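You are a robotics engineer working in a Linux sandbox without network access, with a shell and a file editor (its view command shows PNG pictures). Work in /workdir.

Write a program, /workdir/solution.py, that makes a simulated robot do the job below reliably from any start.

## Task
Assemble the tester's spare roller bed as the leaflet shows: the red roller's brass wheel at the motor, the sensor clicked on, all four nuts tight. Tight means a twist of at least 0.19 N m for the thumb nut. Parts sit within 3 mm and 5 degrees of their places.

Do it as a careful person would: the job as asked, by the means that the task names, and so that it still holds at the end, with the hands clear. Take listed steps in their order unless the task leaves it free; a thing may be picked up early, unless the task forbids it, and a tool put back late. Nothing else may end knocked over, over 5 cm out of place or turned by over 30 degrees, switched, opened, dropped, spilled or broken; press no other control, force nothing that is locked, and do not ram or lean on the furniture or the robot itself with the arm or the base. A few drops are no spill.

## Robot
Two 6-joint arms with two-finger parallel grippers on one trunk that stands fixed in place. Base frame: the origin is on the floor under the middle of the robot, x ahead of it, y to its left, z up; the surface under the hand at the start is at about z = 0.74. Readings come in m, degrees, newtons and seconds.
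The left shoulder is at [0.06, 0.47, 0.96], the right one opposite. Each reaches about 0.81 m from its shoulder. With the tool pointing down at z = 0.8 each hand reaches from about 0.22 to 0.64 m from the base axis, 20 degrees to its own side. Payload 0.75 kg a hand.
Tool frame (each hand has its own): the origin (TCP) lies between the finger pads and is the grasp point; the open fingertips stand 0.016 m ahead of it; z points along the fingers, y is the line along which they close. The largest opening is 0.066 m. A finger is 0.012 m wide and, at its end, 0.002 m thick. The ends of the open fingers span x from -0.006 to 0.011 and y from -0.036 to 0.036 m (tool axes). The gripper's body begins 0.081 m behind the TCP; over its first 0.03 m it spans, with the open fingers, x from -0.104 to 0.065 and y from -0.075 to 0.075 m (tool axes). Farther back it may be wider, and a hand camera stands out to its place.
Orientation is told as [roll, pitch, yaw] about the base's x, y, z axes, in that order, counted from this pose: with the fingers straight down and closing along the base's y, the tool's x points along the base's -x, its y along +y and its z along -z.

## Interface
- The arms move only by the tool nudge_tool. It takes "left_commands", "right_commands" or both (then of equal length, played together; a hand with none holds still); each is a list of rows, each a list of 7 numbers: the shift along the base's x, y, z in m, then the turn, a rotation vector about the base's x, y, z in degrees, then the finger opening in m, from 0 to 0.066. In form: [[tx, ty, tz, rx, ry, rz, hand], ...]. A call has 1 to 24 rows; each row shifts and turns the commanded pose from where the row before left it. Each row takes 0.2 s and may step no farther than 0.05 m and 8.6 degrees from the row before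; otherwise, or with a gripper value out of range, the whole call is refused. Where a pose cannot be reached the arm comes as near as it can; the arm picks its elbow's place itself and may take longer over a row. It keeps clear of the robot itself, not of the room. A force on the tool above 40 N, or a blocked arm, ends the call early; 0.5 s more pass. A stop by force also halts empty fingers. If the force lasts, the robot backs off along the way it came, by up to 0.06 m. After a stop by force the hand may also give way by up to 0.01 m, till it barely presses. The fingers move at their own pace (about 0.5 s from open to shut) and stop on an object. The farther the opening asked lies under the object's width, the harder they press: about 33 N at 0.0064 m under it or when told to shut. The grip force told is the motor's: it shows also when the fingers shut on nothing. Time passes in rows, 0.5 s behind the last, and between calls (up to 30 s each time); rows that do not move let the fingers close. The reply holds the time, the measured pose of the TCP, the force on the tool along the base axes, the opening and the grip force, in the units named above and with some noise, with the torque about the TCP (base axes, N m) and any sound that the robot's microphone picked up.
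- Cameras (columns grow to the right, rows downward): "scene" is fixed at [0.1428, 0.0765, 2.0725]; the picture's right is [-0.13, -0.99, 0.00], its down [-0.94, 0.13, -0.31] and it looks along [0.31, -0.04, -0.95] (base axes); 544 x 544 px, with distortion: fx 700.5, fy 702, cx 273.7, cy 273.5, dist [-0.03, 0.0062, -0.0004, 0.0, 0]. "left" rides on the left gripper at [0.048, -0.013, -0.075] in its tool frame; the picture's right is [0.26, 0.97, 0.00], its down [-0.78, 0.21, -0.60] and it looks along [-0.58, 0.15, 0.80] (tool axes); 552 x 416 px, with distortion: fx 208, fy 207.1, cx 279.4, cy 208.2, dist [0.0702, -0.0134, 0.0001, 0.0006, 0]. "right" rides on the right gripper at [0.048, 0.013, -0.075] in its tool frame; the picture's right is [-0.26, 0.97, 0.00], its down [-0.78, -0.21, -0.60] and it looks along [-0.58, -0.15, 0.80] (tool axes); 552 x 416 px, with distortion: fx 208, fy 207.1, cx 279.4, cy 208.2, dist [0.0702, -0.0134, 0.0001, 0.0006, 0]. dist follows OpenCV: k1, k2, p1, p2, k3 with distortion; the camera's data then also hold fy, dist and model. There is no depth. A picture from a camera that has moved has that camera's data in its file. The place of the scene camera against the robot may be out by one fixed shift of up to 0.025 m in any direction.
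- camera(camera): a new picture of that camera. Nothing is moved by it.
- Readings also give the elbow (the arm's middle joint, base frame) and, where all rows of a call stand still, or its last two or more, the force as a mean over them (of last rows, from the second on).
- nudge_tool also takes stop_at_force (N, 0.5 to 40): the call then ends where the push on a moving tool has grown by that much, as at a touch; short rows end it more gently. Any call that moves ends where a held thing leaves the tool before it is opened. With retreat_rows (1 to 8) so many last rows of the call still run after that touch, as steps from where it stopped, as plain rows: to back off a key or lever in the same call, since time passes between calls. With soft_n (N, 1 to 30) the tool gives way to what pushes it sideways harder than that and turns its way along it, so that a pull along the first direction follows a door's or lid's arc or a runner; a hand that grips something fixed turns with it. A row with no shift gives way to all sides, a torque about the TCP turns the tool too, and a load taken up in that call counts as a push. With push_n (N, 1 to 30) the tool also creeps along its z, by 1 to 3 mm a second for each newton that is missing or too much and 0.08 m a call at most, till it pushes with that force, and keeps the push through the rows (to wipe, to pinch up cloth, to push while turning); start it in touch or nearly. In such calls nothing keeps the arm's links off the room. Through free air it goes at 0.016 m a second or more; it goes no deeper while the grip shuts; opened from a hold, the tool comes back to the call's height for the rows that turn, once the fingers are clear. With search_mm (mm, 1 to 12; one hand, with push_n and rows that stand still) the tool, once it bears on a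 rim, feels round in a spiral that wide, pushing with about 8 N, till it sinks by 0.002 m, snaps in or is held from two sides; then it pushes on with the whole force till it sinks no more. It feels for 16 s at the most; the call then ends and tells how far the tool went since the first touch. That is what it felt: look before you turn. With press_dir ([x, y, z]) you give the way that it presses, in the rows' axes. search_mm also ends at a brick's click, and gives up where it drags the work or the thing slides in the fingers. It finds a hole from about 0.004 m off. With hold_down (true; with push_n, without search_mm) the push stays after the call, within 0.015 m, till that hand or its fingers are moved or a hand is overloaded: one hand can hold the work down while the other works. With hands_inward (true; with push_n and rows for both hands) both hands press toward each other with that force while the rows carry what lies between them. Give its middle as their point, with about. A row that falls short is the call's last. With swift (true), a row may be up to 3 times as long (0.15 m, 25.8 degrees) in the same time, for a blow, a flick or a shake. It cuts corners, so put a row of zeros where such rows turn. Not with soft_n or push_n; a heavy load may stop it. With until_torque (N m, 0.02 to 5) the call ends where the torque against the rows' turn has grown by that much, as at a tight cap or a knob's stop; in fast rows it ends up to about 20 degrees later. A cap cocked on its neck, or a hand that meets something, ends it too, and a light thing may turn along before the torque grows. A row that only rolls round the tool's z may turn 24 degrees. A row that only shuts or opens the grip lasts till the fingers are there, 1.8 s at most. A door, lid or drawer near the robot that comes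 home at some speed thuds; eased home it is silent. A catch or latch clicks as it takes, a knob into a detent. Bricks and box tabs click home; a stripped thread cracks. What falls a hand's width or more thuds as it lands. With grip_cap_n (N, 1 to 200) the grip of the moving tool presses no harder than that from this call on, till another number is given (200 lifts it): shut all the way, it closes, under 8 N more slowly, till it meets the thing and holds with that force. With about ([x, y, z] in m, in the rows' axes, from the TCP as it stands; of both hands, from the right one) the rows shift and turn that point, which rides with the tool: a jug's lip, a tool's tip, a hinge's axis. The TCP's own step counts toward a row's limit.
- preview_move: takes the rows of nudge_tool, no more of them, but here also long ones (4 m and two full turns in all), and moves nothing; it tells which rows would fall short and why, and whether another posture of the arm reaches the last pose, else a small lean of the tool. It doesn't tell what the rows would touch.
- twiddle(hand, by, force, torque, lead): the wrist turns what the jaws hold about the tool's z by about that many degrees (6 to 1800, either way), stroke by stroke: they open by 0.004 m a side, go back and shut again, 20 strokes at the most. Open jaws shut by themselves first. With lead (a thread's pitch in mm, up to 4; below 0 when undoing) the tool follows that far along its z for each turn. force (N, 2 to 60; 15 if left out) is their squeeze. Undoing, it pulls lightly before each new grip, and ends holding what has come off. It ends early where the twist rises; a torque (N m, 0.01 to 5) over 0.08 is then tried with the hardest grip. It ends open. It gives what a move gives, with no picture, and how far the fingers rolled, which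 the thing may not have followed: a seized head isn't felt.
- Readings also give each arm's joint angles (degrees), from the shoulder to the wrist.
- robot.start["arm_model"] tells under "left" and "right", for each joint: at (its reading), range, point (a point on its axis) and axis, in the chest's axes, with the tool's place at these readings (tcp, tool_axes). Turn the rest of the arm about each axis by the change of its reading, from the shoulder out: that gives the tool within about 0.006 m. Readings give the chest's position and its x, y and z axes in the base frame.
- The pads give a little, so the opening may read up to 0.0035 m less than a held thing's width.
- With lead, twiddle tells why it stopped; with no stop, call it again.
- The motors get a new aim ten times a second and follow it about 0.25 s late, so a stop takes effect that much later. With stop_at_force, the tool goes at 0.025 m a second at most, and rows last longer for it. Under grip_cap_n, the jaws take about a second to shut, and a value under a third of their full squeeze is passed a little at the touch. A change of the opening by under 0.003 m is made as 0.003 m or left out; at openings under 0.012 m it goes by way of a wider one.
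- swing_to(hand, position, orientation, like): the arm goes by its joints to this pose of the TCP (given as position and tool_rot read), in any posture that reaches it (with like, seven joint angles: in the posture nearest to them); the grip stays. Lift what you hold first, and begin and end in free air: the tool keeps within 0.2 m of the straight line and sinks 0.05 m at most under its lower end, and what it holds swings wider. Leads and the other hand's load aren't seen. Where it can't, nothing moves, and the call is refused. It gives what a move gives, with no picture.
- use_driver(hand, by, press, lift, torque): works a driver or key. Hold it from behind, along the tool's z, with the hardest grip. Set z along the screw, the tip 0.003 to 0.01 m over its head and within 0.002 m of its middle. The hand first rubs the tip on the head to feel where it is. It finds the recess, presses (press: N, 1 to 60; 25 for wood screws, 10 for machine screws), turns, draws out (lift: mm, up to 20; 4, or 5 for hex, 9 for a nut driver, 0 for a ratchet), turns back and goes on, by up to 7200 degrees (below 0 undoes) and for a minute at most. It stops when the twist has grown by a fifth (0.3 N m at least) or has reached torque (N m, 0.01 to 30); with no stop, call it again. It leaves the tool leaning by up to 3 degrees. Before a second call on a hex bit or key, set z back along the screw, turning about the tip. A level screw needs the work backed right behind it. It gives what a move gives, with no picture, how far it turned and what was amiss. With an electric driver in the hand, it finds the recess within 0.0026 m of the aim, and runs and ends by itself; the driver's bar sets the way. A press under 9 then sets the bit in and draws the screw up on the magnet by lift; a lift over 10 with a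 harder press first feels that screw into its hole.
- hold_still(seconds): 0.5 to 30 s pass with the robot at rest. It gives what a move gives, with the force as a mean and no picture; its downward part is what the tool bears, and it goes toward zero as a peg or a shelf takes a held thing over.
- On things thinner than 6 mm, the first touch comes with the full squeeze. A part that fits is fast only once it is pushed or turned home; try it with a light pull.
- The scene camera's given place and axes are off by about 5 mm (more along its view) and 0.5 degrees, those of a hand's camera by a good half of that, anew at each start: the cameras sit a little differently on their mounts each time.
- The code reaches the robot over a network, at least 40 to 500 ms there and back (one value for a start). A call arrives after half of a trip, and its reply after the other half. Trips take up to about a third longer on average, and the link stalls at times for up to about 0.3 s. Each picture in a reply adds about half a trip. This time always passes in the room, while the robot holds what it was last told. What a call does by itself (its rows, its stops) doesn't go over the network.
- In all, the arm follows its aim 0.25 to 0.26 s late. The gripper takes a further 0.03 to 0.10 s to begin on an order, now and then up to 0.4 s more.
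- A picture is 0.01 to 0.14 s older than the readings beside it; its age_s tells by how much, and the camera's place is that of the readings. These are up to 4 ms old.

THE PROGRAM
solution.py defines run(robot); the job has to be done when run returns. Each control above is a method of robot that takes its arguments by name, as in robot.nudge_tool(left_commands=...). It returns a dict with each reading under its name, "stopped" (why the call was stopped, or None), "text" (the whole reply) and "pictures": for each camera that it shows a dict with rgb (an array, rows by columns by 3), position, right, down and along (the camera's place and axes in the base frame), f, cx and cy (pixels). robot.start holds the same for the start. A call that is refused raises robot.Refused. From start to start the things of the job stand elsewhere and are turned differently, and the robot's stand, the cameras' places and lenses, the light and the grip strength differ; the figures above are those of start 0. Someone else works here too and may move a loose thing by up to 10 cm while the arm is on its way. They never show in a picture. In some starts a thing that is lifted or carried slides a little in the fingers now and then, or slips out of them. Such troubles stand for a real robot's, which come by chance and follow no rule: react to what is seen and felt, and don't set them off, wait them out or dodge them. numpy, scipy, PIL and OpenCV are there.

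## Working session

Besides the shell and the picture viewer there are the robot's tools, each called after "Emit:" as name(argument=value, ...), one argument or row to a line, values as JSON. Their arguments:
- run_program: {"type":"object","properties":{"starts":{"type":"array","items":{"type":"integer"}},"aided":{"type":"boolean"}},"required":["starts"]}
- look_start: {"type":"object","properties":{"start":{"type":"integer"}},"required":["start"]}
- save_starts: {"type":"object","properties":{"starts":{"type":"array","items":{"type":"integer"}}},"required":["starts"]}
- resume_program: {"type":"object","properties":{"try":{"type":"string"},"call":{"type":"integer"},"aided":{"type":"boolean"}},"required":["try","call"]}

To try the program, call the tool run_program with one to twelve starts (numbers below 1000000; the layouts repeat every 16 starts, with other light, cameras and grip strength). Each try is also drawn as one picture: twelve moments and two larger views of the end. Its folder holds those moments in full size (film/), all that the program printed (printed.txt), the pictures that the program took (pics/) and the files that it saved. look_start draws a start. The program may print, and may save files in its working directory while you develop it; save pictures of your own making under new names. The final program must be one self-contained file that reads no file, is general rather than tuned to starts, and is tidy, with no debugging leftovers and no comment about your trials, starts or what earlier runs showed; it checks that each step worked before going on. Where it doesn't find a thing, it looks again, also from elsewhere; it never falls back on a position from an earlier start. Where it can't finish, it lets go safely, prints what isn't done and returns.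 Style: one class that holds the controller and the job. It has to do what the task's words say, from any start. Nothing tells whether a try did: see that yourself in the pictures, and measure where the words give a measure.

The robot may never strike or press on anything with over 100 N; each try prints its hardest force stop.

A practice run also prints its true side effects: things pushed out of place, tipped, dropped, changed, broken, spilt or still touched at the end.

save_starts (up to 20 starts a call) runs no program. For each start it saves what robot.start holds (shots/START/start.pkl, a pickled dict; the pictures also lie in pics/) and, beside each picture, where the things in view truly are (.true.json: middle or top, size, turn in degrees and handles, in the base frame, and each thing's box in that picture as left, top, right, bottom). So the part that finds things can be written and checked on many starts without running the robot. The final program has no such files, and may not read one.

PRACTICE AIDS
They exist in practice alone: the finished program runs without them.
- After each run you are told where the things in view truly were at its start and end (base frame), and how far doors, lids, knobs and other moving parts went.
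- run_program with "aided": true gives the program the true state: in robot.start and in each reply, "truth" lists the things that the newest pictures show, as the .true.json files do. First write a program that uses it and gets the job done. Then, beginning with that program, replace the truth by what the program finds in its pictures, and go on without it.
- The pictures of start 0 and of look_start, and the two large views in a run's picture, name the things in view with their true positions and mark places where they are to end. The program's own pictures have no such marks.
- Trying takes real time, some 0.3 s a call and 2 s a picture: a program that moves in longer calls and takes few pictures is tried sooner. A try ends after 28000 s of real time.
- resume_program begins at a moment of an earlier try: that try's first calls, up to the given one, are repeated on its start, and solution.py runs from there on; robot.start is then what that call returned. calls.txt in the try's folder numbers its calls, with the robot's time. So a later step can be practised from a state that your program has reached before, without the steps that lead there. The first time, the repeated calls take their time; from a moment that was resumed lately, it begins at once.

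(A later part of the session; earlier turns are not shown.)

```bash
cd /workdir; cat src/m_robot*
```

```text
JOINTS = [0, 1, 3, 4, 5, 6]
EASY_RANGE = np.radians([[-165, -95, 10, -100, 20, -168], [165, 66, 165, 100, 118, 168]])
FRICTION_LEAD = 0.9 * np.radians([0.2, 0.83, 0.45, 0.13, 0.26, 0.22])
STIFFNESS = np.array([43, 265, 227, 10.4, 37, 10.4])
WRIST_BEHIND_TOOL, WRIST_REACH = 0.2, 0.59
GRIPPER_BODY = [(x, y * s, -0.09) for x, y in ((0.065, 0.075), (-0.065, 0.075), (-0.104, 0.04))
                for s in (-1, 1)]
STAND_EDGE = 0.124, 0.8045
WIDE_OPEN = 0.066
TRAVEL_HEIGHT = TABLE + 0.12
STROKE, SLOW_FROM, NUT_GAPE = 300, 2000, 0.037
SURE_TWIST, FULL_TWIST = 0.27, 0.36
SCENE, BED = slice(18, 24), slice(24, 27)
FELL_SHORT = "the arm can't get there"


def stand_gap(T, opening):
    """The room between a hand, taken as six balls, and the edge of the robot's stand."""
    balls = np.array([(0, opening / 2 + 0.006, -0.032, 0.08), (0, opening / 2 + 0.002, -0.079, 0.098),
                      (-0.079, 0.038, -0.13, 0.077)])
    balls = np.r_[balls, balls * (1, -1, 1, 1)]
    beyond = (carry(T, balls[:, :3])[:, ::2] - STAND_EDGE).clip(0)
    return (np.linalg.norm(beyond, axis=1) - balls[:, 3]).min()


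class Setback(Exception):
    """A step did not work out."""


class RollerBedJob:
    def __init__(self, robot):
        self.robot = robot
        self.left, self.right = self.arms = self.new_arm("left", 1), self.new_arm("right", -1)
        self.read(robot.start)
        for arm in self.arms:
            reading, arm.aim = forward(arm.model, arm.q)[0], arm.q
            arm.mount = inv(reading) @ make_view(robot.start["pictures"][arm.name]).T
            arm.told_mount = arm.mount
        # Per arm six joint offsets and a shift, the scene camera's error, the frame's x, y, yaw.
        self.state = np.zeros(27)
        arm_doubt = np.r_[np.radians([1, 1, 1, 2.5, 2.5, 2.5]), [4 * MM] * 3]
        scene_doubt = np.r_[[15 * MM] * 3, np.radians([0.5] * 3)]
        self.doubt = np.diag(np.r_[arm_doubt, arm_doubt, scene_doubt, 1, 1, 1] ** 2)
        self.parts, self.fitted, self.misses, self.trays = [], [], [], np.zeros((0, 3))

    def new_arm(self, name, side):
        told, chest = self.robot.start["arm_model"][name], self.robot.start["chest position"]
        model = Record(zero=np.radians(told["at"])[JOINTS], axes=unit(np.array(told["axis"]))[JOINTS],
                       points=np.add(told["point"], chest)[JOINTS],
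                       limits=np.radians(np.add(told["range"], (1.5, -1.5)))[JOINTS].T,
                       home=pose(np.add(told["tcp"], chest), squared_up(told["tool_axes"])))
        first = 0 if side > 0 else 9
        return Record(name=name, side=side, model=model, shoulder=model.points[1], sag=np.zeros(6),
                      offsets=slice(first, first + 6), shift=slice(first + 6, first + 9),
                      opening=WIDE_OPEN, held=None, parked=False)

    # Where the hands truly are

    def read(self, reply):
        self.reply = reply
        for arm in self.arms:
            R = Rotation.from_euler("xyz", reply[arm.name + "_tool_rot"], degrees=True).as_matrix()
            q = np.radians(reply[arm.name + "_joint angles"])[JOINTS]
            arm.q = inverse(arm.model, pose(reply[arm.name + "_position"], R @ DOWN), q)
            arm.width = reply[arm.name + "_grip_width"]

    def tool(self, arm, q=None, state=None):
        q, state = arm.q if q is None else q, self.state if state is None else state
        return pose(state[arm.shift]) @ forward(arm.model, q + state[arm.offsets])[0]

    def joints_for(self, arm, goal, q=None):
        offsets = self.state[arm.offsets]
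        if q is None:
            waist = heading(carry(goal, (0, 0, -WRIST_BEHIND_TOOL)) - arm.shoulder)
            wrist = arm.side * wrap(heading(-goal[:3, 0]) - waist)
            q = np.array([-arm.side * waist, 0.25, 1.35, 0, 1.55, wrist])
        return inverse(arm.model, pose(-self.state[arm.shift]) @ goal, q + offsets) - offsets

    def stretch(self, arm, goal):
        wrist = carry(goal, (0, 0, -WRIST_BEHIND_TOOL)) - self.state[arm.shift]
        return np.linalg.norm(wrist - arm.shoulder)

    def reaches(self, arm, goal, rises=(0,)):
        """Whether the tool can take this pose, raised by each of these heights."""
        if any(self.stretch(arm, pose(UP * rise) @ goal) > WRIST_REACH for rise in rises):
            return False
        q = self.joints_for(arm, goal)
        in_range = np.all((EASY_RANGE[0] < q) & (q < EASY_RANGE[1]))
        return in_range and stand_gap(forward(arm.model, q)[0], 0.04) > 4 * MM

    def awkwardness(self, arm, goal, rises):
        if not self.reaches(arm, goal, rises):
            return np.inf
        return (10 * (1 + goal[2, 2]) + 0.1 * self.joints_for(arm, goal)[5] ** 2
                + 15 * max(0, self.stretch(arm, goal) - 0.56))

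    def leaning(self, arm, point, yaw=None, rises=(0,)):
        """The most upright pose at a point; by default the camera is on the shoulder's side."""
        outward = heading(point - arm.shoulder)
        upright = yawed(outward if yaw is None else yaw) @ DOWN
        for lean in np.radians(np.arange(0, 60, 2)):
            goal = pose(point, turn(yawed(outward) @ (0, -lean, 0)) @ upright)
            if self.reaches(arm, goal, rises):
                return goal
        raise Setback("a place is out of reach")

    # Moving

    def allowed(self, arm, q, margin):
        """The aim q, moved off the robot's stand and into the joints' ranges."""
        T, opening = forward(arm.model, q)[0], max(arm.opening, arm.width)
        while stand_gap(T, opening) < margin:
            T[0, 3] += MM
        return inverse(arm.model, T, q).clip(*arm.model.limits)

    def rest(self, arm):
        """Aims the arm at where it is, which makes its commanded pose known again."""
        arm.aim = self.allowed(arm, arm.q + arm.sag, 2 * MM)
        T = forward(arm.model, arm.aim)[0]
        angles = Rotation.from_matrix(T[:3, :3] @ DOWN).as_euler("xyz", degrees=True)
        self.read(self.robot.swing_to(hand=arm.name, position=T[:3, 3].tolist(),
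                                      orientation=angles.tolist(),
                                      like=self.reply[arm.name + "_joint angles"]))

    def send(self, aims, margin=0, most_turn=8.4, **options):
        """Plays joint aims, given by arm name; returns why they weren't all played, or None."""
        arms = [arm for arm in self.arms if arm.name in aims]
        steps = []
        for arm in arms:
            path = [arm.aim] + [self.allowed(arm, q, margin) for q in aims[arm.name]]
            poses = [forward(arm.model, q)[0] for q in path]
            steps.append([gap(A, B) for A, B in zip(poses, poses[1:])])
            arm.aim, arm.parked = path[-1], False
        steps = np.array(steps)
        steps[..., 3:] = np.degrees(steps[..., 3:])
        lengths = np.linalg.norm(steps.reshape(len(arms), -1, 2, 3), axis=3) / (0.048, most_turn)
        pieces = lengths.max((0, 2)).astype(int) + 1
        steps = np.repeat(steps / pieces[:, None], pieces, axis=1)
        for first in range(0, steps.shape[1], 24):
            rows = {arm.name + "_commands": [[*row, arm.opening] for row in own.tolist()]
                    for arm, own in zip(arms, steps[:, first:first + 24])}
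            self.read(self.robot.nudge_tool(**rows, **options))
            trouble = self.reply["stopped"] or ("short by" in self.reply["text"] and FELL_SHORT)
            if trouble:
                for arm in self.arms:
                    self.rest(arm)
                return trouble
        return None

    def route(self, arm, goal, q, step, count=1):
        """Joint angles along the straight way from q to the goal."""
        start, end = self.tool(arm, q)[:3, 3], self.joints_for(arm, goal)
        line = goal[:3, 3] - start
        count = max(count, int(max(np.linalg.norm(line) / step, np.abs(end - q).max() / 0.12)) + 1)
        path = []
        for t in np.arange(1, count + 1) / count:
            blend = q + t * (end - q)
            T = pose(start + t * line, self.tool(arm, blend)[:3, :3])
            path.append(self.joints_for(arm, T, blend))
        return path

    def aims_along(self, arm, path):
        """Aims that lead each joint through its friction and make up for its sag."""
        way = np.clip(np.diff([arm.q, *path], axis=0) * len(path) / np.radians(0.12), -1, 1)
        lead = way * FRICTION_LEAD
        return np.array([arm.q + lead[0], *(path + lead), path[-1] + lead[-1], path[-1]]) + arm.sag

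    def move(self, arm, *goals, step=0.03, free=True):
        """Takes the tool through the goals; a move in free air also shows how the arm sags."""
        for margin in (0, 0.012, 0.035):
            path = [arm.q]
            for goal in goals:
                path += self.route(arm, goal, path[-1], step)
            trouble = self.send({arm.name: self.aims_along(arm, path[1:])}, margin)
            if trouble != FELL_SHORT:
                break
        if trouble:
            raise Setback(trouble)
        if free:
            arm.sag = arm.sag + (arm.aim - arm.sag - arm.q) * (0.4 if len(path) < 5 else 0.7)

    def press(self, arm, *newtons):
        """Bears straight down with each of these forces in turn, from where the tool is."""
        give = -forward(arm.model, arm.q)[1][2] / STIFFNESS
        self.send({arm.name: arm.q + arm.sag + np.outer(newtons, give)})

    def roll(self, arm, degrees, step=23, **options):
        """Turns the last joint alone, clockwise as seen from above; False if it was stopped."""
        angles = np.r_[np.linspace(0, degrees, int(abs(degrees) / step) + 2)[1:], degrees, degrees]
        aims = arm.aim - np.outer(np.radians(angles), arm.side * np.eye(6)[5])
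        return not self.send({arm.name: aims}, most_turn=24, **options)

    def settle(self, arm, goal, within=1.5 * MM, tries=5):
        """Repeats a move until the tool rests close to the goal."""
        for _ in range(tries):
            error = gap(self.tool(arm), goal)
            if np.linalg.norm(error * (1, 1, 0.5, 0.03, 0.03, 0.03)) < within:
                return
            self.move(arm, goal)

    def raised(self, arm, T, height):
        """The pose lifted to at least this height, and drawn in as far as the reach demands."""
        T = pose(UP * max(0, height - T[2, 3])) @ T
        inward = unit((arm.shoulder - T[:3, 3]) * (1, 1, 0))
        for distance in np.arange(0, 0.1, 0.004):
            if self.reaches(arm, pose(distance * inward) @ T):
                return pose(distance * inward) @ T
        return T

    def travel(self, arm, goal):
        here = self.tool(arm)
        self.move(arm, self.raised(arm, here, TRAVEL_HEIGHT), self.raised(arm, goal, TRAVEL_HEIGHT),
                  goal, step=0.04)

    def park(self, but=None):
        for arm in self.arms:
            if arm is not but and not arm.parked:
                self.travel(arm, self.leaning(arm, np.array([0.3, 0.48 * arm.side, 1.0])))
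                arm.parked = True

    def grip(self, arm, opening, **options):
        arm.opening = opening
        rows = {arm.name + "_commands": [[0, 0, 0, 0, 0, 0, opening]] * 3}
        self.read(self.robot.nudge_tool(**rows, **options))

    # Seeing

    def look(self, arm=None):
        """A view from a hand's camera, or else from the scene camera."""
        name = arm.name if arm else "scene"
        view = make_view(self.robot.camera(camera=name)["pictures"][name])
        view.arm, view.told = arm, view.T
        if arm:
            view.q = arm.q = inverse(arm.model, view.told @ inv(arm.told_mount), arm.q)
            cover(view, finger_shape(arm.width), inv(arm.mount))
        view.T = self.eye(view, self.state)
        if not arm:
            for other in self.arms:
                cover(view, self.bulk(other), inv(view.T))
        return view

    def bulk(self, arm):
        """An arm as three rough solids."""
        tool, cube = self.tool(arm), 0.04 * np.array(list(product((-1, 1), repeat=3)))
        elbow, wrist = self.reply[arm.name + "_elbow"], carry(tool, (0, 0, -WRIST_BEHIND_TOOL))
        hand = np.r_[GRIPPER_BODY, cube / 2, cube + (0.07, 0, -0.08)]
        return Record(solids=[np.r_[cube + arm.shoulder, cube + elbow], np.r_[cube + elbow, cube + wrist],
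                              np.r_[cube + wrist, carry(tool, hand)]])

    def eye(self, view, state):
        if view.arm:
            return self.tool(view.arm, view.q, state) @ view.arm.mount
        return pose(state[SCENE][:3]) @ view.told @ pose(R=turn(state[SCENE][3:]))

    def bed(self, state=None):
        x, y, yaw = (self.state if state is None else state)[BED]
        return pose((x, y, PLATE_TOP), yawed(yaw))

    def bed_shape(self):
        return joined([(FRAME.shape, pose())] + [(part.kind.shape, part.seat) for part in self.fitted])

    def find_fingers(self, arm):
        """Learns from the open fingers in its picture how the camera sits on the hand."""
        view = make_view(self.robot.camera(camera=arm.name)["pictures"][arm.name])
        fit = search(view, finger_shape(arm.width), inv(arm.told_mount), spread(3, 0.3))
        if fit.score > 0.65:
            arm.mount = inv(fit.T)
        return fit.score > 0.65

    def foresee(self, view, state):
        """The frame's pose in the view, how it depends on the state, and what the state misses."""
        T = inv(self.eye(view, state)) @ self.bed(state)
        slopes = [untwist(inv(T) @ inv(self.eye(view, x)) @ self.bed(x)) * 1e5
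                  for x in state + 1e-5 * np.eye(len(state))]
        return T, np.transpose(slopes), spread(0.7, 0.2, about=inv(T))

    def sight_frame(self, view):
        """Fits the frame in a view and corrects the state; returns its pose as seen, or None."""
        T, H, noise = self.foresee(view, self.state)
        held = view.arm and view.arm.held
        others = [(held.kind.shape, inv(view.arm.mount @ T) @ held.in_hand)] if held else []
        fit = search(view, self.bed_shape(), T, H @ self.doubt @ H.T + noise, others)
        if fit.score < 0.42 or fit.support < 40:
            return None
        noise = noise + np.linalg.inv(fit.information + np.eye(6))
        state = self.state
        for _ in range(3):
            T, H, _ = self.foresee(view, state)
            gain = self.doubt @ H.T @ np.linalg.inv(H @ self.doubt @ H.T + noise)
            state = self.state + gain @ (untwist(inv(T) @ fit.T) + H @ (state - self.state))
        self.state, self.doubt = state, self.doubt - gain @ H @ self.doubt
        view.T = self.eye(view, state)
        return view.T @ fit.T

    def loosen_frame(self, mm, degrees):
        self.doubt[BED, BED] += np.diag([mm * MM, mm * MM, np.radians(degrees)]) ** 2
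```

```bash
cd /workdir; cat src/m_seek* src/n_pull* src/p_nuts*
```

```text
    # Finding things

    def overviews(self):
        """Views of the table: the scene camera's, then more and more from the raised hands."""
        self.park()
        yield self.look()
        for arm in self.arms[::-1]:
            self.park(but=arm)
            arm.opening = WIDE_OPEN
            for bearing, distance in product((0.35, 0.9), (0.6, 0.45, 0.3)):
                point = arm.shoulder + yawed(-arm.side * bearing) @ (distance, 0, 0.03)
                self.travel(arm, self.leaning(arm, point))
                yield self.look(arm)

    def find_frame(self):
        for view in self.overviews():
            if self.doubt[BED, BED].max() < 0.1 and self.sight_frame(view) is not None:
                return
            best = max(spot(view, flatten(view), FRAME, 2), key=lambda frame: frame.merit)
            state, doubt = self.state.copy(), self.doubt.copy()
            self.state[BED] = *best.T[:2, 3], heading(best.T[:3, 0])
            self.loosen_frame(30, 3)
            if best.merit > 0.7 and self.sight_frame(view) is not None:
                return
            self.state, self.doubt = state, doubt
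        raise Setback("the frame wasn't found")

    def spot_parts(self, view, kinds):
        """Adds the loose parts of these kinds that show in the view."""
        cover(view, Record(solids=self.bed_shape().solids[1:]), inv(view.T) @ self.bed())
        flat = flatten(view)
        if not view.arm:
            self.trays = tray_points(flat)
        for kind in kinds:
            wanted = sum(k is kind for k, _ in LEAFLET[len(self.fitted):])
            found = spot(view, flat, kind, wanted + 3) if wanted else []
            for part in found:
                part.merit -= 0.2 * sum(k is kind and np.linalg.norm((T - part.footing)[:2, 3]) < 0.015
                                         for k, T in self.misses)
            found.sort(key=lambda part: -part.merit)
            self.parts += [part for part in found[:wanted] if part.merit > 1.15]

    def survey(self):
        self.park()
        self.parts = []
        self.spot_parts(self.look(), (SENSOR, DRIVE_ROLLER, IDLE_ROLLER, BAR, NUT))

    def find(self, kind):
        """The likeliest loose part of a kind; if none is known, looks for one all over the table."""
        views = self.overviews()
        while not any(part.kind is kind for part in self.parts):
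            view = next(views, None)
            if view is None:
                raise Setback(f"no {kind.name} was found")
            self.spot_parts(view, [kind])
        return next(part for part in self.parts if part.kind is kind)

    # Pulling the frame within reach

    def study_frame(self, arm):
        """Looks at the frame from three sides, which shows how the arm's readings are off."""
        self.park(but=arm)
        seen = 0
        for height, swing in ((0.16, 0), (0.12, 0.8), (0.1, -0.8)):
            middle = self.bed()[:3, 3]
            outward = heading(middle - arm.shoulder)
            point = middle + yawed(outward + swing / 2) @ (-0.07, 0, height)
            self.travel(arm, self.leaning(arm, point, outward + swing))
            seen += self.sight_frame(self.look(arm)) is not None
        if seen < 2:
            raise Setback("the frame isn't where it was seen")

    def obstacles(self, but=None):
        parts = [carry(part.T, part.kind.shape.points) for part in self.parts if part is not but]
        return np.vstack([*parts, self.trays, UP])

    def unhandiness(self, spots):
        """How far (mm) the places on the frame are out of easy reach, for rows of x, y, yaw."""
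        def placed(points):
            flat = np.array(points)[:, :2] @ (1, 1j)
            return (spots[:, :2] @ (1, 1j))[:, None] + np.exp(1j * spots[:, 2:]) * flat

        def beyond(arm, points, reach):
            return (abs(placed(points) - arm.shoulder[:2] @ (1, 1j)) - reach).clip(0) / MM

        left, right = (beyond(arm, STUDS, 0.575) for arm in self.arms)
        near = sum(weight * (x - placed(STUDS).real).clip(0) / MM
                   for x, weight in ((0.245, 1), (0.265, 0.3)))
        bars = beyond(self.right, STUDS * (0, 1, 1), 0.575)
        rollers = beyond(self.left, [(x * MM, 0) for x in NOTCHES], 0.585)
        middle = beyond(self.right, [(0, 0)], 0.575)
        return (np.c_[near, np.minimum(left, right), middle].sum(1)
                + 0.15 * bars.sum(1) + 0.08 * rollers.sum(1) + 0.02 * right.sum(1))

    def best_spot(self):
        """Where to pull the frame along a clear straight way, and what that gains."""
        here = self.state[BED]
        square = here[2] - wrap(here[2], np.pi / 2)
        spots = np.array(list(product(np.arange(0.3, 0.42, 0.005), np.arange(-0.08, 0.07, 0.005), [square])))
        points = self.obstacles()[:, :2] @ (1, 1j)
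        points = points[abs(points - (here[:2] @ (1, 1j) + 0.35) / 2) < 0.32]
        cost = self.unhandiness(spots)
        for t in np.arange(0.125, 1.1, 0.125):
            way = here + t * (spots - here)
            local = (points - (way[:, :2] @ (1, 1j))[:, None]) * np.exp(-1j * way[:, 2:]) - 0.0185j
            outside = np.maximum(abs(local.real) - 0.114, abs(local.imag) - 0.0956)
            cost += 0.3 * (10 - outside.min(1, initial=1) / MM).clip(0)
        return spots[cost.argmin()], self.unhandiness(here[None])[0] - cost.min()

    def take_frame(self):
        """Each hand grips one of the two nearest rail ends; returns the grips."""
        bed = self.bed()
        teeth = sorted(STUDS * (0.945, 1, 0.32), key=lambda tooth: carry(bed, tooth)[0])[:2]
        teeth = np.array(sorted(teeth, key=lambda tooth: -carry(bed, tooth)[1]))
        width = 0.016 if teeth[0, 1] == teeth[1, 1] else 0.0345
        if teeth[:, 1].min() > 0:
            teeth[:, 0] = teeth[:, 0].clip(-0.05)  # clear of the motor
        across, grips = np.degrees(heading(teeth[0] - teeth[1])), []
        for arm, tooth in zip(self.arms, teeth):
            options = [pose(tooth) @ grip_at(-2, across + 90 * (arm.side - 1), lean, roll)
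                       for roll in (0, -6, 6, -12, 12) for lean in range(22, 46, 2)]
            grip = next((G for G in options if self.reaches(arm, bed @ G, (0, 0.04))), None)
            if grip is None:
                raise Setback("the frame is out of reach")
            arm.opening = width + 0.011
            self.travel(arm, pose(UP * 0.045) @ bed @ grip)
            goal = self.see_frame(arm) @ grip
            self.settle(arm, pose(UP * 0.025) @ goal)
            self.move(arm, goal, step=0.015)
            self.settle(arm, goal, within=2.5 * MM)
            grips.append(grip)
        for arm in self.arms:
            self.grip(arm, 0)
        if any(abs(arm.width - width) > 4 * MM for arm in self.arms):
            raise Setback("the frame isn't in the fingers")
        return grips

    def pull_frame(self, spot):
        start = self.state[BED].copy()
        grips = self.take_frame()
        held = [inv(self.bed()) @ self.tool(arm) for arm in self.arms]
        widths = [arm.width for arm in self.arms]
        way = unit((spot - start) * (1, 1, 0))
        change = spot + 0.012 * way - start
        shares = np.r_[0, np.linspace(0, 1, int(np.linalg.norm(change[:2]) / 0.025) + 4)]
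        aims = {}
        for arm, grip in zip(self.arms, held):
            goals = [pose((x, y, PLATE_TOP), yawed(yaw)) @ grip
                     for x, y, yaw in start + np.outer(shares, change)]
            path = np.array([self.joints_for(arm, goal) for goal in goals]) + arm.sag
            # The waist is the softest joint: it has to lead for the pull to be straight.
            sideways = np.cross(unit(goals[0][:3, 3] - arm.shoulder), way)[2]
            path[:, 0] -= arm.side * np.radians(5) * sideways
            aims[arm.name] = path
        self.send(aims)
        self.send({arm.name: [arm.q + arm.sag] for arm in self.arms})
        ends = [carry(self.tool(arm), (0, 0, 0.016)) for arm in self.arms]
        teeth = [carry(grip, (0, 0, 0.016)) for grip in held]
        yaw = heading(ends[0] - ends[1]) - heading(teeth[0] - teeth[1])
        middle = np.mean(ends, 0) - yawed(yaw) @ np.mean(teeth, 0)
        self.state[BED] = middle[0], middle[1], yaw
        self.loosen_frame(8, 3)
        for arm, width in zip(self.arms, widths):
            self.grip(arm, width + 0.011)
        self.park()

    def see_frame(self, arm):
        bed = self.sight_frame(self.look(arm))
        if bed is None:
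            raise Setback("the frame isn't where it was seen")
        return bed

    def bring_frame_near(self):
        for _ in range(3):
            spot, gain = self.best_spot()
            if gain < 6:
                return
            self.park()
            self.pull_frame(spot)
            self.find_frame()

    # Screwing the nuts down

    def twist_on(self, arm):
        return self.reply[arm.name + "_ft_torque"][2]

    def take_nut(self, arm, nut, tool):
        """Centres the upright tool on a nut that is on its stud, and grips it."""
        sunk = min(0.5 + THREAD_PITCH * nut.turned / 360, STUD_TOP - RAIL_TOP - BAR_HEIGHT)
        nut.seat[2, 3] = (STUD_TOP + NUT_HEIGHT - sunk) * MM
        view = self.look(arm)
        guess = inv(view.T) @ self.bed() @ nut.seat
        fit = search(view, NUT.shape, guess, spread((3, 3, 1), (0.5, 0.5, 0.01)))
        if fit.score < 0.35:
            raise Setback("the nut doesn't show on its stud")
        goal = pose((view.T @ fit.T)[:3, 3]) @ grip_at(-11, np.degrees(heading(-tool[:3, 0])))
        if gap(goal, self.tool(arm))[2] > 0.01:
            self.settle(arm, pose(UP * 0.02) @ goal)
        self.settle(arm, goal, within=1.2 * MM)
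        self.grip(arm, 0)
        if not 0.02 < arm.width < 0.028:
            raise Setback("the nut wasn't gripped")
        self.press(arm, 0)

    def run_nut(self, arm, nut):
        """One long stroke, slower near the seat; whether the nut came up against something."""
        pieces = 1 if nut.turned + STROKE < SLOW_FROM else 2
        for _ in range(pieces):
            before = arm.q[5]
            step = 23 if nut.turned + STROKE / pieces < SLOW_FROM else 8
            free = self.roll(arm, STROKE / pieces, step, until_torque=0.15)
            nut.turned += abs(np.degrees(arm.q[5] - before))
            if not free or self.twist_on(arm) > 0.2:
                return True
        return False

    def wring_nut(self, arm):
        """Turns on in small steps until the nut is tight or the pads slip; returns the highest twist."""
        highest = 0
        for _ in range(8):
            self.roll(arm, 4, step=2)
            highest = max(highest, self.twist_on(arm))
            if highest > FULL_TWIST:
                break
        return highest

    def screw_down(self, nut):
        top = (self.bed() @ nut.seat)[:3, 3]
        arm = min(self.arms, key=lambda arm: np.linalg.norm(top - arm.shoulder))
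        above = pose(top + UP * 0.03) @ grip_at(-11, np.degrees(heading(top - arm.shoulder)) + STROKE / 2)
        if self.stretch(arm, above) > WRIST_REACH + 0.01:
            raise Setback("the nut is out of reach")
        self.park(but=arm)
        arm.opening = NUT_GAPE
        self.travel(arm, above)
        self.settle(arm, above, within=3 * MM)
        snug, twists = False, []
        for _ in range(20):
            self.take_nut(arm, nut, above)
            if snug:
                twists.append(self.wring_nut(arm))
                snug = twists[-1] > 0.17
            else:
                snug = self.run_nut(arm, nut)
            self.grip(arm, NUT_GAPE)
            if max(twists, default=0) > FULL_TWIST or sum(t > SURE_TWIST for t in twists) > 2:
                self.move(arm, pose(UP * 0.03) @ self.tool(arm), step=0.01)
                return
            self.roll(arm, arm.side * np.degrees(arm.aim[5]) - STROKE / 2)
        raise Setback("the nut doesn't get tight")

    # The job

    def recover(self):
        """Puts away what a hand holds, withdraws, and looks at everything anew."""
        for arm in self.arms:
            self.rest(arm)
            if arm.held and arm.width > 0.005:
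                self.move(arm, self.raised(arm, self.tool(arm), TRAVEL_HEIGHT), step=0.01)
                self.set_down(arm)
            arm.held = None
            if arm.opening == 0:
                self.grip(arm, min(arm.width + 0.008, WIDE_OPEN))
        self.park()

    def persist(self, step, *arguments):
        """Does a step; after a setback it starts afresh, a few times over."""
        for attempt in range(9):
            try:
                if attempt:
                    self.recover()
                    self.loosen_frame(3, 1)
                    self.find_frame()
                    self.survey()
                return step(*arguments)
            except (Setback, self.robot.Refused) as setback:
                reason = setback
        raise Setback(reason)

    def calibrate(self):
        for arm in self.arms:
            self.rest(arm)
            self.find_fingers(arm)
        self.find_frame()
        for arm in self.arms:
            self.study_frame(arm)
        self.find_frame()
        self.survey()

    def assemble(self):
        done = 0
        try:
            self.persist(self.calibrate)
            self.persist(self.bring_frame_near)
            for done, (kind, seat) in enumerate(LEAFLET):
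                self.persist(lambda: len(self.fitted) > done or self.fit_part(kind, seat))
                if kind is NUT:
                    self.persist(self.screw_down, self.fitted[-1])
            print("The roller bed is assembled.")
        except Setback as setback:
            print(f"Stopped: {setback}. Not done:", ", ".join(kind.name for kind, _ in LEAFLET[done:]))
        try:
            self.recover()
        except (Setback, self.robot.Refused) as setback:
            print(f"The hands aren't parked: {setback}.")


def run(robot):
    RollerBedJob(robot).assemble()
```

```bash
cd /workdir; cat src/o_handle*; cat dev/hook.py dev/sb.sh dev/lg.sh dev/cl.py dev/sf.py dev/ed.py
```

```text
    # Picking up and putting down

    def sight_part(self, view, part, guesses, mm, tilt):
        """Updates a part's pose with the best fit near any of the guesses."""
        near = [other for other in self.parts
                if other is not part and np.linalg.norm((other.T - part.T)[:3, 3]) < 0.12]
        fits = [search(view, part.kind.shape, inv(view.T) @ T, spread(mm, tilt),
                       [(other.kind.shape, inv(T) @ other.T) for other in near]) for T in guesses]
        fit = max(fits, key=evidence)
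        if fit.score < 0.4 or fit.support < 15:
            self.misses.append((part.kind, part.footing))
            raise Setback(f"the {part.kind.name} isn't where it was seen")
        part.T = view.T @ fit.T

    def sight_held(self, view):
        arm, part = view.arm, view.arm.held
        pads = inv(part.as_gripped) @ pose((0, 0, 0.01))
        doubt = spread((part.kind.lengthwise, 0.3, 2), (0.5, 4, 1), about=pads)
        fit = search(view, part.kind.shape, inv(arm.mount) @ part.as_gripped, doubt)
        if fit.score < 0.33:
            raise Setback(f"the {part.kind.name} doesn't sit in the hand as it should")
        part.in_hand = arm.mount @ fit.T

    def check_wheel(self, view):
        """Makes sure that the held red roller has its wheel at the expected end."""
        held = inv(view.arm.mount) @ view.arm.held.in_hand
        expected, reverse = (evidence(refine(view, DRIVE_ROLLER.shape, T, T, spread(0.5, 0.2)))
                             for T in (held, held @ turned(180)))
        if reverse > expected + 3:
            raise Setback("the red roller is the other way round")
        return expected, reverse

    def crowding(self, goal, opening, obstacles):
        """How much nearer than 6 mm the open fingers or the gripper's body come to something."""
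        x, y, z = carry(inv(goal), obstacles).T / MM
        half = opening / MM / 2
        fingers = np.max([abs(x - 2) - 10, half - abs(y), abs(y) - half - 9 + 0.43 * z, z - 17], 0)
        body = np.max([abs(x + 12) - 92, abs(y) - 75, z + 75], 0)
        table = (carry(goal, GRIPPER_BODY)[:, 2].min() - TABLE) / MM - 20
        return max(0, 6 - min(fingers.min(), body.min(), table))

    def best_seat(self, arm, seats, grip):
        """Among equal seats on the frame, the handiest for this grip, and its cost."""
        costs = [self.awkwardness(arm, self.bed() @ seat @ grip, (0, 0.03)) for seat in seats]
        return seats[np.argmin(costs)], min(costs)

    def choose_grip(self, part, grips, seats=None):
        """The handiest arm and grip to take a part with, and to seat it with; None if there is none."""
        obstacles, options = self.obstacles(but=part), []
        for arm, grip in product(self.arms, grips):
            goal = part.T @ grip
            if goal[2, 2] < -0.7:
                options.append((self.awkwardness(arm, goal, (0, 0.03)) + 15 * goal[2, 1] ** 2, arm, grip))
        best, lowest = None, 30
        for cost, arm, grip in sorted(options, key=lambda option: option[0]):
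            if cost < lowest:
                opening = width_in(part.kind.shape, grip) + part.kind.gape
                cost += self.crowding(part.T @ grip, opening, obstacles)
            if cost < lowest and seats:
                cost += self.best_seat(arm, seats, grip)[1]
            if cost < lowest:
                best, lowest = (arm, grip), cost
        return best

    def hover(self, part, seats):
        """Brings a hand to where it sees all of a part; returns it, a grip, and whether that can seat it."""
        direct = self.choose_grip(part, part.kind.grips, seats)
        choice = direct or self.choose_grip(part, part.kind.rough_grips)
        if not choice:
            self.misses.append((part.kind, part.footing))
            raise Setback(f"the {part.kind.name} is out of reach")
        arm, grip = choice
        self.park(but=arm)
        arm.opening = WIDE_OPEN
        length = np.ptp(carry(inv(grip), part.kind.shape.points)[:, 0])
        goal = part.T @ grip @ pose(-0.4 * length * arm.mount[:3, 2])
        self.travel(arm, self.raised(arm, goal, part.T[2, 3] + 0.075))
        return arm, grip, direct is not None

    def pick(self, arm, part, grip):
        kind = part.kind
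        width = width_in(kind.shape, grip)
        self.sight_part(self.look(arm), part, [part.T], 3, kind.tilt)
        arm.opening = width + kind.gape
        self.move(arm, self.raised(arm, part.T @ grip @ pose((0, 0, -0.03)), 0))
        self.sight_part(self.look(arm), part, [part.T], (kind.lengthwise, 2, 2), np.minimum(kind.tilt, 2))
        goal = part.T @ grip
        self.move(arm, goal, step=0.015)
        self.settle(arm, goal, within=1.2 * MM, tries=3)
        self.grip(arm, 0)
        if not width / 2 < arm.width < width + 3 * MM:
            raise Setback(f"the {kind.name} wasn't gripped")
        part.in_hand = part.as_gripped = inv(self.tool(arm)) @ part.T
        part.in_hand[1, 3] = inv(grip)[1, 3]
        arm.held = part
        self.move(arm, self.raised(arm, self.tool(arm), goal[2, 3] + 0.04), step=0.015)

    def free_place(self, arm):
        """The tool's pose that lays the held part on a clear and handy piece of the table."""
        part, options = arm.held, []
        corners = carry(part.in_hand, np.vstack(part.kind.shape.solids))
        tips = np.array(list(product((-0.006, 0.009), (-arm.width / 2 - 0.007, arm.width / 2 + 0.007), [0.016])))
        obstacles = np.r_[self.obstacles(but=part), carry(self.bed(), FRAME.shape.points[::4])][:, :2]
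        spots = np.array(list(product(np.arange(0.28, 0.5, 0.02), arm.side * np.arange(0.1, 0.44, 0.02))))
        for (rest, cost), yaw in product(part.kind.rests, range(0, 360, 30)):
            goal = turned(yaw) @ rest @ inv(part.in_hand)
            held, body = carry(goal, np.r_[corners, tips]), carry(goal, GRIPPER_BODY)
            floor = min(held[:, 2].min(), body[:, 2].min() - 0.012)
            drop = held[:len(corners), 2].min() - floor
            footprint = np.r_[held, body[body[:, 2] < floor + 0.08]][:, :2]
            sides = ConvexHull(footprint).equations
            beyond = (obstacles @ sides[:, :2].T + sides[:, 2]) - (spots @ sides[:, :2].T)[:, None]
            room = np.min([beyond.max(2).min(1), spots[:, 0] + held[:, 0].min() - 0.17,
                           0.52 - abs(spots[:, 1]) - abs(held[:, 1]).max()], 0)
            wrists = spots + carry(goal, (0, 0, -WRIST_BEHIND_TOOL))[:2]
            costs = (300 * (0.035 - room).clip(0) + 100 * (0.27 - wrists[:, 0]).clip(0)
                     + 10 * abs(np.linalg.norm(wrists - arm.shoulder[:2], axis=1) - 0.4))
            goal = pose((*spots[costs.argmin()], TABLE - floor)) @ goal
            if goal[2, 2] < -0.5:
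                options.append((cost + costs.min() + 300 * drop + self.awkwardness(arm, goal, (0, 0.05)), goal))
        cost, goal = min(options, key=lambda option: option[0], default=(np.inf, None))
        if cost == np.inf:
            raise Setback(f"there is no place to lay the {part.kind.name} down")
        return goal

    def set_down(self, arm):
        goal = self.free_place(arm)
        self.travel(arm, pose(UP * 0.025) @ goal)
        self.settle(arm, pose(UP * 0.015) @ goal, within=3 * MM)
        self.move(arm, goal, step=0.005, free=False)
        self.let_go(arm)

    def let_go(self, arm):
        self.press(arm, 0)
        arm.held = None
        self.grip(arm, arm.width + 0.008)
        self.move(arm, self.raised(arm, self.tool(arm) @ pose((0, 0, -0.03)), 0), step=0.01)

    # Fitting the parts

    def aim_at(self, arm, seat):
        """Looks at the held part and the frame; returns the tool's pose that seats the part."""
        view = self.look(arm)
        self.sight_held(view)
        bed = self.sight_frame(view)
        if bed is None:
            raise Setback("the frame isn't where it was seen")
        return bed @ seat @ inv(arm.held.in_hand)

    def approaches(self, arm, seat, mouth, aside=(1.2, 1.2)):
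        """Again and again lines the held part up over the mouth of its seat, later a little aside."""
        self.settle(arm, pose(UP * (mouth + 0.007)) @ self.aim_at(arm, seat), within=3 * MM)
        for way in ((0, 0), (0, 0), (1, 0), (-1, 0), (0, 1), (0, -1), (0, 0), (2, 0), (-2, 0), (0, 0)):
            goal = self.aim_at(arm, pose((*np.multiply(way, aside) * MM, 0)) @ seat)
            above = pose(UP * (mouth + 0.004)) @ goal
            self.settle(arm, above, within=0.8 * MM)
            yield goal
            self.move(arm, pose(UP * 0.002) @ above, step=0.004, free=False)
        raise Setback(f"the {arm.held.kind.name} won't go on")

    def lower(self, arm, goal, height):
        """Lowers the held part to this height over its seat; whether it got there."""
        self.move(arm, pose(UP * (height - 0.003)) @ goal, step=0.004, free=False)
        return gap(goal, self.tool(arm))[2] < height + 0.004

    def looks_seated(self, arm, seat, within):
        return gap(self.aim_at(arm, seat), self.tool(arm))[2] < within

    def holds_fast(self, arm):
        """Tries the held part with a light pull."""
        here = self.tool(arm)
        self.move(arm, pose(UP * 0.006) @ here, step=0.003, free=False)
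        return gap(here, self.tool(arm))[2] < 0.0025

    def click_sensor(self, arm, seat):
        for goal in self.approaches(arm, seat, 0.008):
            if self.lower(arm, goal, 0.001):
                for force in (25, 32):
                    self.press(arm, 8, 16, 22, force, force, force)
                    if "snap" in self.reply["text"]:
                        return
                if self.holds_fast(arm):
                    return

    def lay_roller(self, arm, seat):
        for goal in self.approaches(arm, seat, 0.014):
            if self.lower(arm, goal, 0) and self.looks_seated(arm, seat, 0.004):
                return

    def lay_bar(self, arm, seat):
        for goal in self.approaches(arm, seat, 0.02, aside=(2.4, 1.2)):
            lowered = self.lower(arm, goal, 0.011) and self.lower(arm, goal, 0.002)
            if lowered and self.looks_seated(arm, seat, 0.0065):
                return

    def start_nut(self, arm, seat):
        for goal in self.approaches(arm, seat, 0):
            self.lower(arm, goal, -0.001)
            stud = pose(carry(goal, arm.held.in_hand[:3, 3]))
            self.move(arm, *(stud @ pose(UP * -0.003) @ turned(-angle) @ inv(stud) @ goal
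                             for angle in (8, 16, 24)), free=False)
            if self.holds_fast(arm):
                return

    def fit_part(self, kind, seat):
        seats = [seat @ T for T in kind.alike]
        for _ in range(4):
            part = self.find(kind)
            view = self.look(self.hover(part, seats)[0])
            self.sight_part(view, part, [part.footing @ stance for stance in kind.stances], (6, 6, 5), kind.tilt)
            arm, grip, direct = self.hover(part, seats)
            self.pick(arm, part, grip)
            if direct:
                break
            self.set_down(arm)
            self.survey()
        else:
            raise Setback(f"the {kind.name} can't be gripped so that it fits")
        view = self.look(arm)
        self.sight_held(view)
        if kind is DRIVE_ROLLER:
            self.check_wheel(view)
        part.seat = self.best_seat(arm, seats, inv(part.in_hand))[0]
        self.travel(arm, self.raised(arm, self.bed() @ part.seat @ inv(part.in_hand), PLATE_TOP + 0.085))
        methods = {SENSOR.name: self.click_sensor, BAR.name: self.lay_bar, NUT.name: self.start_nut}
        methods.get(kind.name, self.lay_roller)(arm, part.seat)
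        part.turned = 0
        self.parts = [other for other in self.parts if other is not part]
        self.fitted.append(part)
        self.let_go(arm)
exec(open('/workdir/dev/lib.py').read())
import traceback
LOG=[]; WATCH=True
def say(*a):
    print(*a,file=open('log.txt','a'))
class Counted:
    def __init__(s,robot,n=0): s._r=robot; s.n=n; s.start=robot.start; s.Refused=robot.Refused; s.truth=[]; s.last=None
    def __getattr__(s,k):
        f=getattr(s._r,k)
        def g(**kw):
            t=time.time()
            try: r=f(**kw)
            except s.Refused as e: say(s.n,'REFUSED',k,str(e)[:200]); raise
            s.n+=1; s.last=r; print(s.n,k,'%.2f'%t,'%.2f'%(time.time()-t),r.get('time'),file=open('times.txt','a'))
            if r.get('truth'): s.truth=r['truth']
            if 'JOB' in globals() and hasattr(JOB,'state'): pickle.dump((s.n,k,kw,{a:b for a,b in r.items() if a not in('pictures','text')},[(a.aim,a.sag) for a in JOB.arms],JOB.state,[f.name for f in traceback.extract_stack() if f.filename=='all.py']),open('calls.pkl','ab'))
            if r.get('stopped') and 'torque grew' not in r['stopped']: say(s.n,'STOPPED',r['stopped'][:110],[f.name for f in traceback.extract_stack() if f.filename=='all.py'][-4:])
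            for l in r.get('text','').splitlines():
                if k!='camera' and not l.startswith(('time','left_','right_','chest','left joints','right joints','stopped','stops so far')): say(s.n,'TEXT',l[:200])
            return r
        return g
_search=search
_joined=joined
def joined(placed):
    r=_joined(placed); r.placed=placed; return r
def N(): return JOB.robot.n if 'JOB' in globals() else 0
def search(view,shape,guess,doubt,others=(),**k):
    t=time.time(); fit=_search(view,shape,guess,doubt,others,**k)
    i=len(LOG); LOG.append(1)
    say(N(),'   fit%d'%i,getattr(shape,'name','frame' if hasattr(shape,'placed') else 'fingers'),'score %.2f sup %.0f'%(fit.score,fit.support),mmdeg(untwist(inv(guess)@fit.T)))
    os.makedirs('fits',exist_ok=True)
    d={k:v for k,v in vars(view).items() if k not in('image','arm','rgb','free')}
    d['rgb']=cv2.imencode('.jpg',view.rgb,[1,95])[1]; d['free']=cv2.imencode('.png',view.free.astype(np.uint8))[1]
    nm=lambda s:getattr(s,'name',None) or s
    if hasattr(shape,'placed'): shape=Record(placed=[(a.name,T.copy()) for a,T in shape.placed])
    pickle.dump((d,nm(shape),guess,doubt,[(nm(s),T) for s,T in others],fit),open('fits/%03d.pkl'%i,'wb'))
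    return fit
def truth_pose(o):
    T=pose(o['centre'],yawed(np.radians(o['yaw']))); n=o['name']
    if 'frame' in n: T=T@pose((0,-0.0185,0)); T[2,3]=PLATE_TOP
    up={'speed sensor':0.0117,'thumb nut':0.0075,'clamp bar':0.0058}.get(n,0)
    return T@pose((0,-0.008*(n=='drive roller'),up))
class Pk(pickle.Pickler):
    def persistent_id(s,o):
        for n,k in KINDS.items():
            if o is k: return n
class Un(pickle.Unpickler):
    def persistent_load(s,n): return KINDS[n]
def checkpoint(job,name):
    r=job.robot; d=dict(vars(job)); d.pop('robot'); Pk(open('ck_%s.pkl'%name,'wb')).dump((d,r.n,r.truth))
def restore(robot,path):
    global JOB
    d,n,tr=Un(open(path,'rb')).load(); JOB=job=RollerBedJob.__new__(RollerBedJob); vars(job).update(d); job.robot=Counted(robot,n); job.robot.truth=tr; return job
def tell_truth(j,names=None):
    j.look(); tr=j.robot.truth; F=[truth_pose(o) for o in tr if 'frame' in o['name']]
    for o in tr:
        if F and o['name'] in KINDS and o['name']!='roller bed frame':
            p=carry(inv(F[0]),o['centre'])*1e3
            if abs(p[0])<130 and abs(p[1])<100 and (names is None or names in o['name']): say('   TRUE',o['name'],p,'yaw %.0f'%wrap(o['yaw']-np.degrees(heading(F[0][:3,0])),360),'tilt',o['tilt'])
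def watch(name,before=None,after=None):
    f=getattr(RollerBedJob,name)
    def g(s,*a,**k):
        if before:
            m=before(s,*a,**k)
            if m is not None: say(N(),name,*m)
        try: r=f(s,*a,**k)
        except Setback as e:
            if not getattr(e,'told',0): e.told=1; say(N(),'SETBACK in',name,':',e)
            raise
        if after: say(N(),' ',name,'->',*after(s,r,*a,**k))
        return r
    setattr(RollerBedJob,name,g)
def _ck(s,tag): checkpoint(s,str(N())); return tag,'t%.0f'%s.reply['time']
def lean_of(T): return 'lean %.0f roll %.0f yaw %.0f'%(np.degrees(np.arccos(np.clip(-T[2,2],-1,1))),np.degrees(np.arcsin(T[2,1])),np.degrees(heading(-T[:3,0])))
watch('fit_part',lambda s,k,seat:_ck(s,'==== %s %s'%(k.name,seat[:2,3]*1e3)))
watch('screw_down',lambda s,n:_ck(s,'===='),lambda s,r,n:('turned %.0f'%n.turned,))
watch('bring_frame_near',lambda s:_ck(s,'===='),lambda s,r:(s.state[BED],'unhandy %.1f'%s.unhandiness(s.state[BED][None])[0]))
watch('calibrate',lambda s:('====',)); watch('recover',lambda s:_ck(s,''))
watch('best_spot',None,lambda s,r:(s.state[BED],r[0],'%.1f'%r[1])); watch('find_frame',None,lambda s,r:(s.state[BED],))
watch('spot_parts',None,lambda s,r,v,k:[v.arm.name if v.arm else 'scene']+['%s(%.0f %.0f %.2f)'%(p.kind.name[:1]+p.kind.name[-3:],*p.T[:2,3]*1e3,p.merit) for p in s.parts])
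watch('pick',lambda s,a,p,g:(a.name,p.T[:3,3]*1e3,'tilt %.0f'%np.degrees(np.arccos(min(1,p.T[2,2]))),lean_of(p.T@g)),lambda s,r,a,p,g:(a.width,mmdeg(untwist(g@p.in_hand))))
watch('free_place',None,lambda s,r,a:(r[:3,3],lean_of(r)))
watch('lower',None,lambda s,r,a,g,h:(r,mmdeg(gap(pose(UP*h)@g,s.tool(a))),lean_of(g),s.reply[a.name+'_force']))
watch('looks_seated',None,lambda s,r,*a:(r,)); watch('holds_fast',None,lambda s,r,*a:(r,))
watch('run_nut',None,lambda s,r,a,n:(a.name,r,'%.0f'%n.turned,a.width,s.twist_on(a))); watch('wring_nut',None,lambda s,r,a:(r,a.width))
for _n in('move','press','take_nut','take_frame','sight_part','sight_held','aim_at','hover','find'): watch(_n)
def run(robot):
    global JOB
    t=time.time(); JOB=j=RollerBedJob(Counted(robot)); j.assemble(); tell_truth(j); say('END t%.0f real %.0f cpu %.0f'%(j.reply['time'],time.time()-t,time.process_time()))
watch('check_wheel',None,lambda s,r,*a:(np.array(r),))
def load_calls(run):
    f=open('/workdir/runs/%s/calls.pkl'%run,'rb'); out=[]
    while True:
        try: out.append(Record(**dict(zip('n k kw r arms state stack'.split(),pickle.load(f)))))
        except EOFError: return out
#!/bin/bash
# usage: sb.sh 037 : setbacks, stops and failed tries of each start
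for d in /workdir/runs/$1_start*; do echo "== $(basename $d) $(tail -1 $d/log.txt)"; awk '/====/{cur=$4" "$5} /SETBACK|STOPPED|REFUSED|TEXT|(lower|seated|fast) -> False/{if($0!~/heard: snap/){$0=$0; print cur": "$0}}' $d/log.txt | sed 's/hand out of reach, approached as far as the arm can//; s/(the readings are.*)//; s/ lean.*//; s/  */ /g; s/SETBACK in //; s/; the commanded pose[^[]*/ /' | cut -c1-${W:-150} | head -${H:-12}; done
#!/bin/bash
# usage: lg.sh run from to [f]   (f: with fits)
awk -v a=$2 -v b=$3 '$1+0>=a && $1+0<=b' /workdir/runs/$1/log.txt | (if [ -z "$4" ]; then grep -v " fit[0-9]"; else cat; fi) | sed 's/hand out of reach, approached as far as the arm can//; s/(the readings are from after.*//; s/  */ /g' | cut -c1-${W:-190}
exec(open('/workdir/dev/hook.py').read())
# cl.py run from to side : the calls, with the tool's reading and the aim
run,a,b,side=sys.argv[1],int(sys.argv[2]),int(sys.argv[3]),sys.argv[4]; k=0 if side=='left' else 1
st=pickle.load(open('/workdir/shots/0/start.pkl','rb'))
class R: start=st; Refused=Exception
j=RollerBedJob(R); arm=j.arms[k]
for c in load_calls(run):
    if a<=c.n<=b and c.k!='camera' and (side+'_commands' in c.kw or c.k!='nudge_tool'):
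        aim,sag=c.arms[k]; A=forward(arm.model,aim)[0]; G=forward(arm.model,aim-sag)[0]; r=c.r; p=np.array(r[side+'_position'])*1e3
        print(c.n,'/'.join(c.stack[-4:-1])[-34:],'rows',len(c.kw.get(side+'_commands',[])),'at',p.round(1),'-goal',(p-G[:3,3]*1e3).round(1),'sag',((A-G)[:3,3]*1e3).round(),'F',np.round(r[side+'_force']),'w%.1f'%(r[side+'_grip_width']*1e3),'q',np.round(r[side+'_joint angles'])[JOINTS].astype(int))
exec(open('/workdir/dev/lib.py').read())
# sf.py run:fit[+fit] ...   env B=x0,y0,x1,y1 crop (in picture px), Z zoom, C cols
ims=[]; z=float(os.environ.get('Z',2)); box=[int(x) for x in os.environ.get('B','0,0,552,544').split(',')]
run=None
for a in sys.argv[1:]:
    if ':' in a: run,a=a.split(':')
    items=[]; txt=''
    for k,i in enumerate(a.split('+')):
        v,shape,guess,doubt,others,fit=load_fit('/workdir/runs/'+run,i)
        if os.environ.get('G'): items.append((shape,guess,(0,200,255),others))
        items.append((shape,fit.T,[(255,0,0),(0,0,255)][k],others)); txt+=' %s %.2f %.0f'%(i,fit.score,fit.support)
    zz=int(np.ceil(z)); im=overlay(v,[] if os.environ.get('N') else items,zz,mask=not os.environ.get('N'))[box[1]*zz:box[3]*zz,box[0]*zz:box[2]*zz].copy()
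    if zz!=z: im=cv2.resize(im,None,fx=z/zz,fy=z/zz,interpolation=cv2.INTER_AREA)
    cv2.putText(im,run[4:]+txt,(4,16),0,.55,(255,0,255),2); ims.append(im)
sheet(ims,int(os.environ.get('C',3)))
def sub(f,a,b):
    f='/workdir/src/'+f; s=open(f).read(); assert s.count(a)==1,(f,a,s.count(a)); open(f,'w').write(s.replace(a,b))
```

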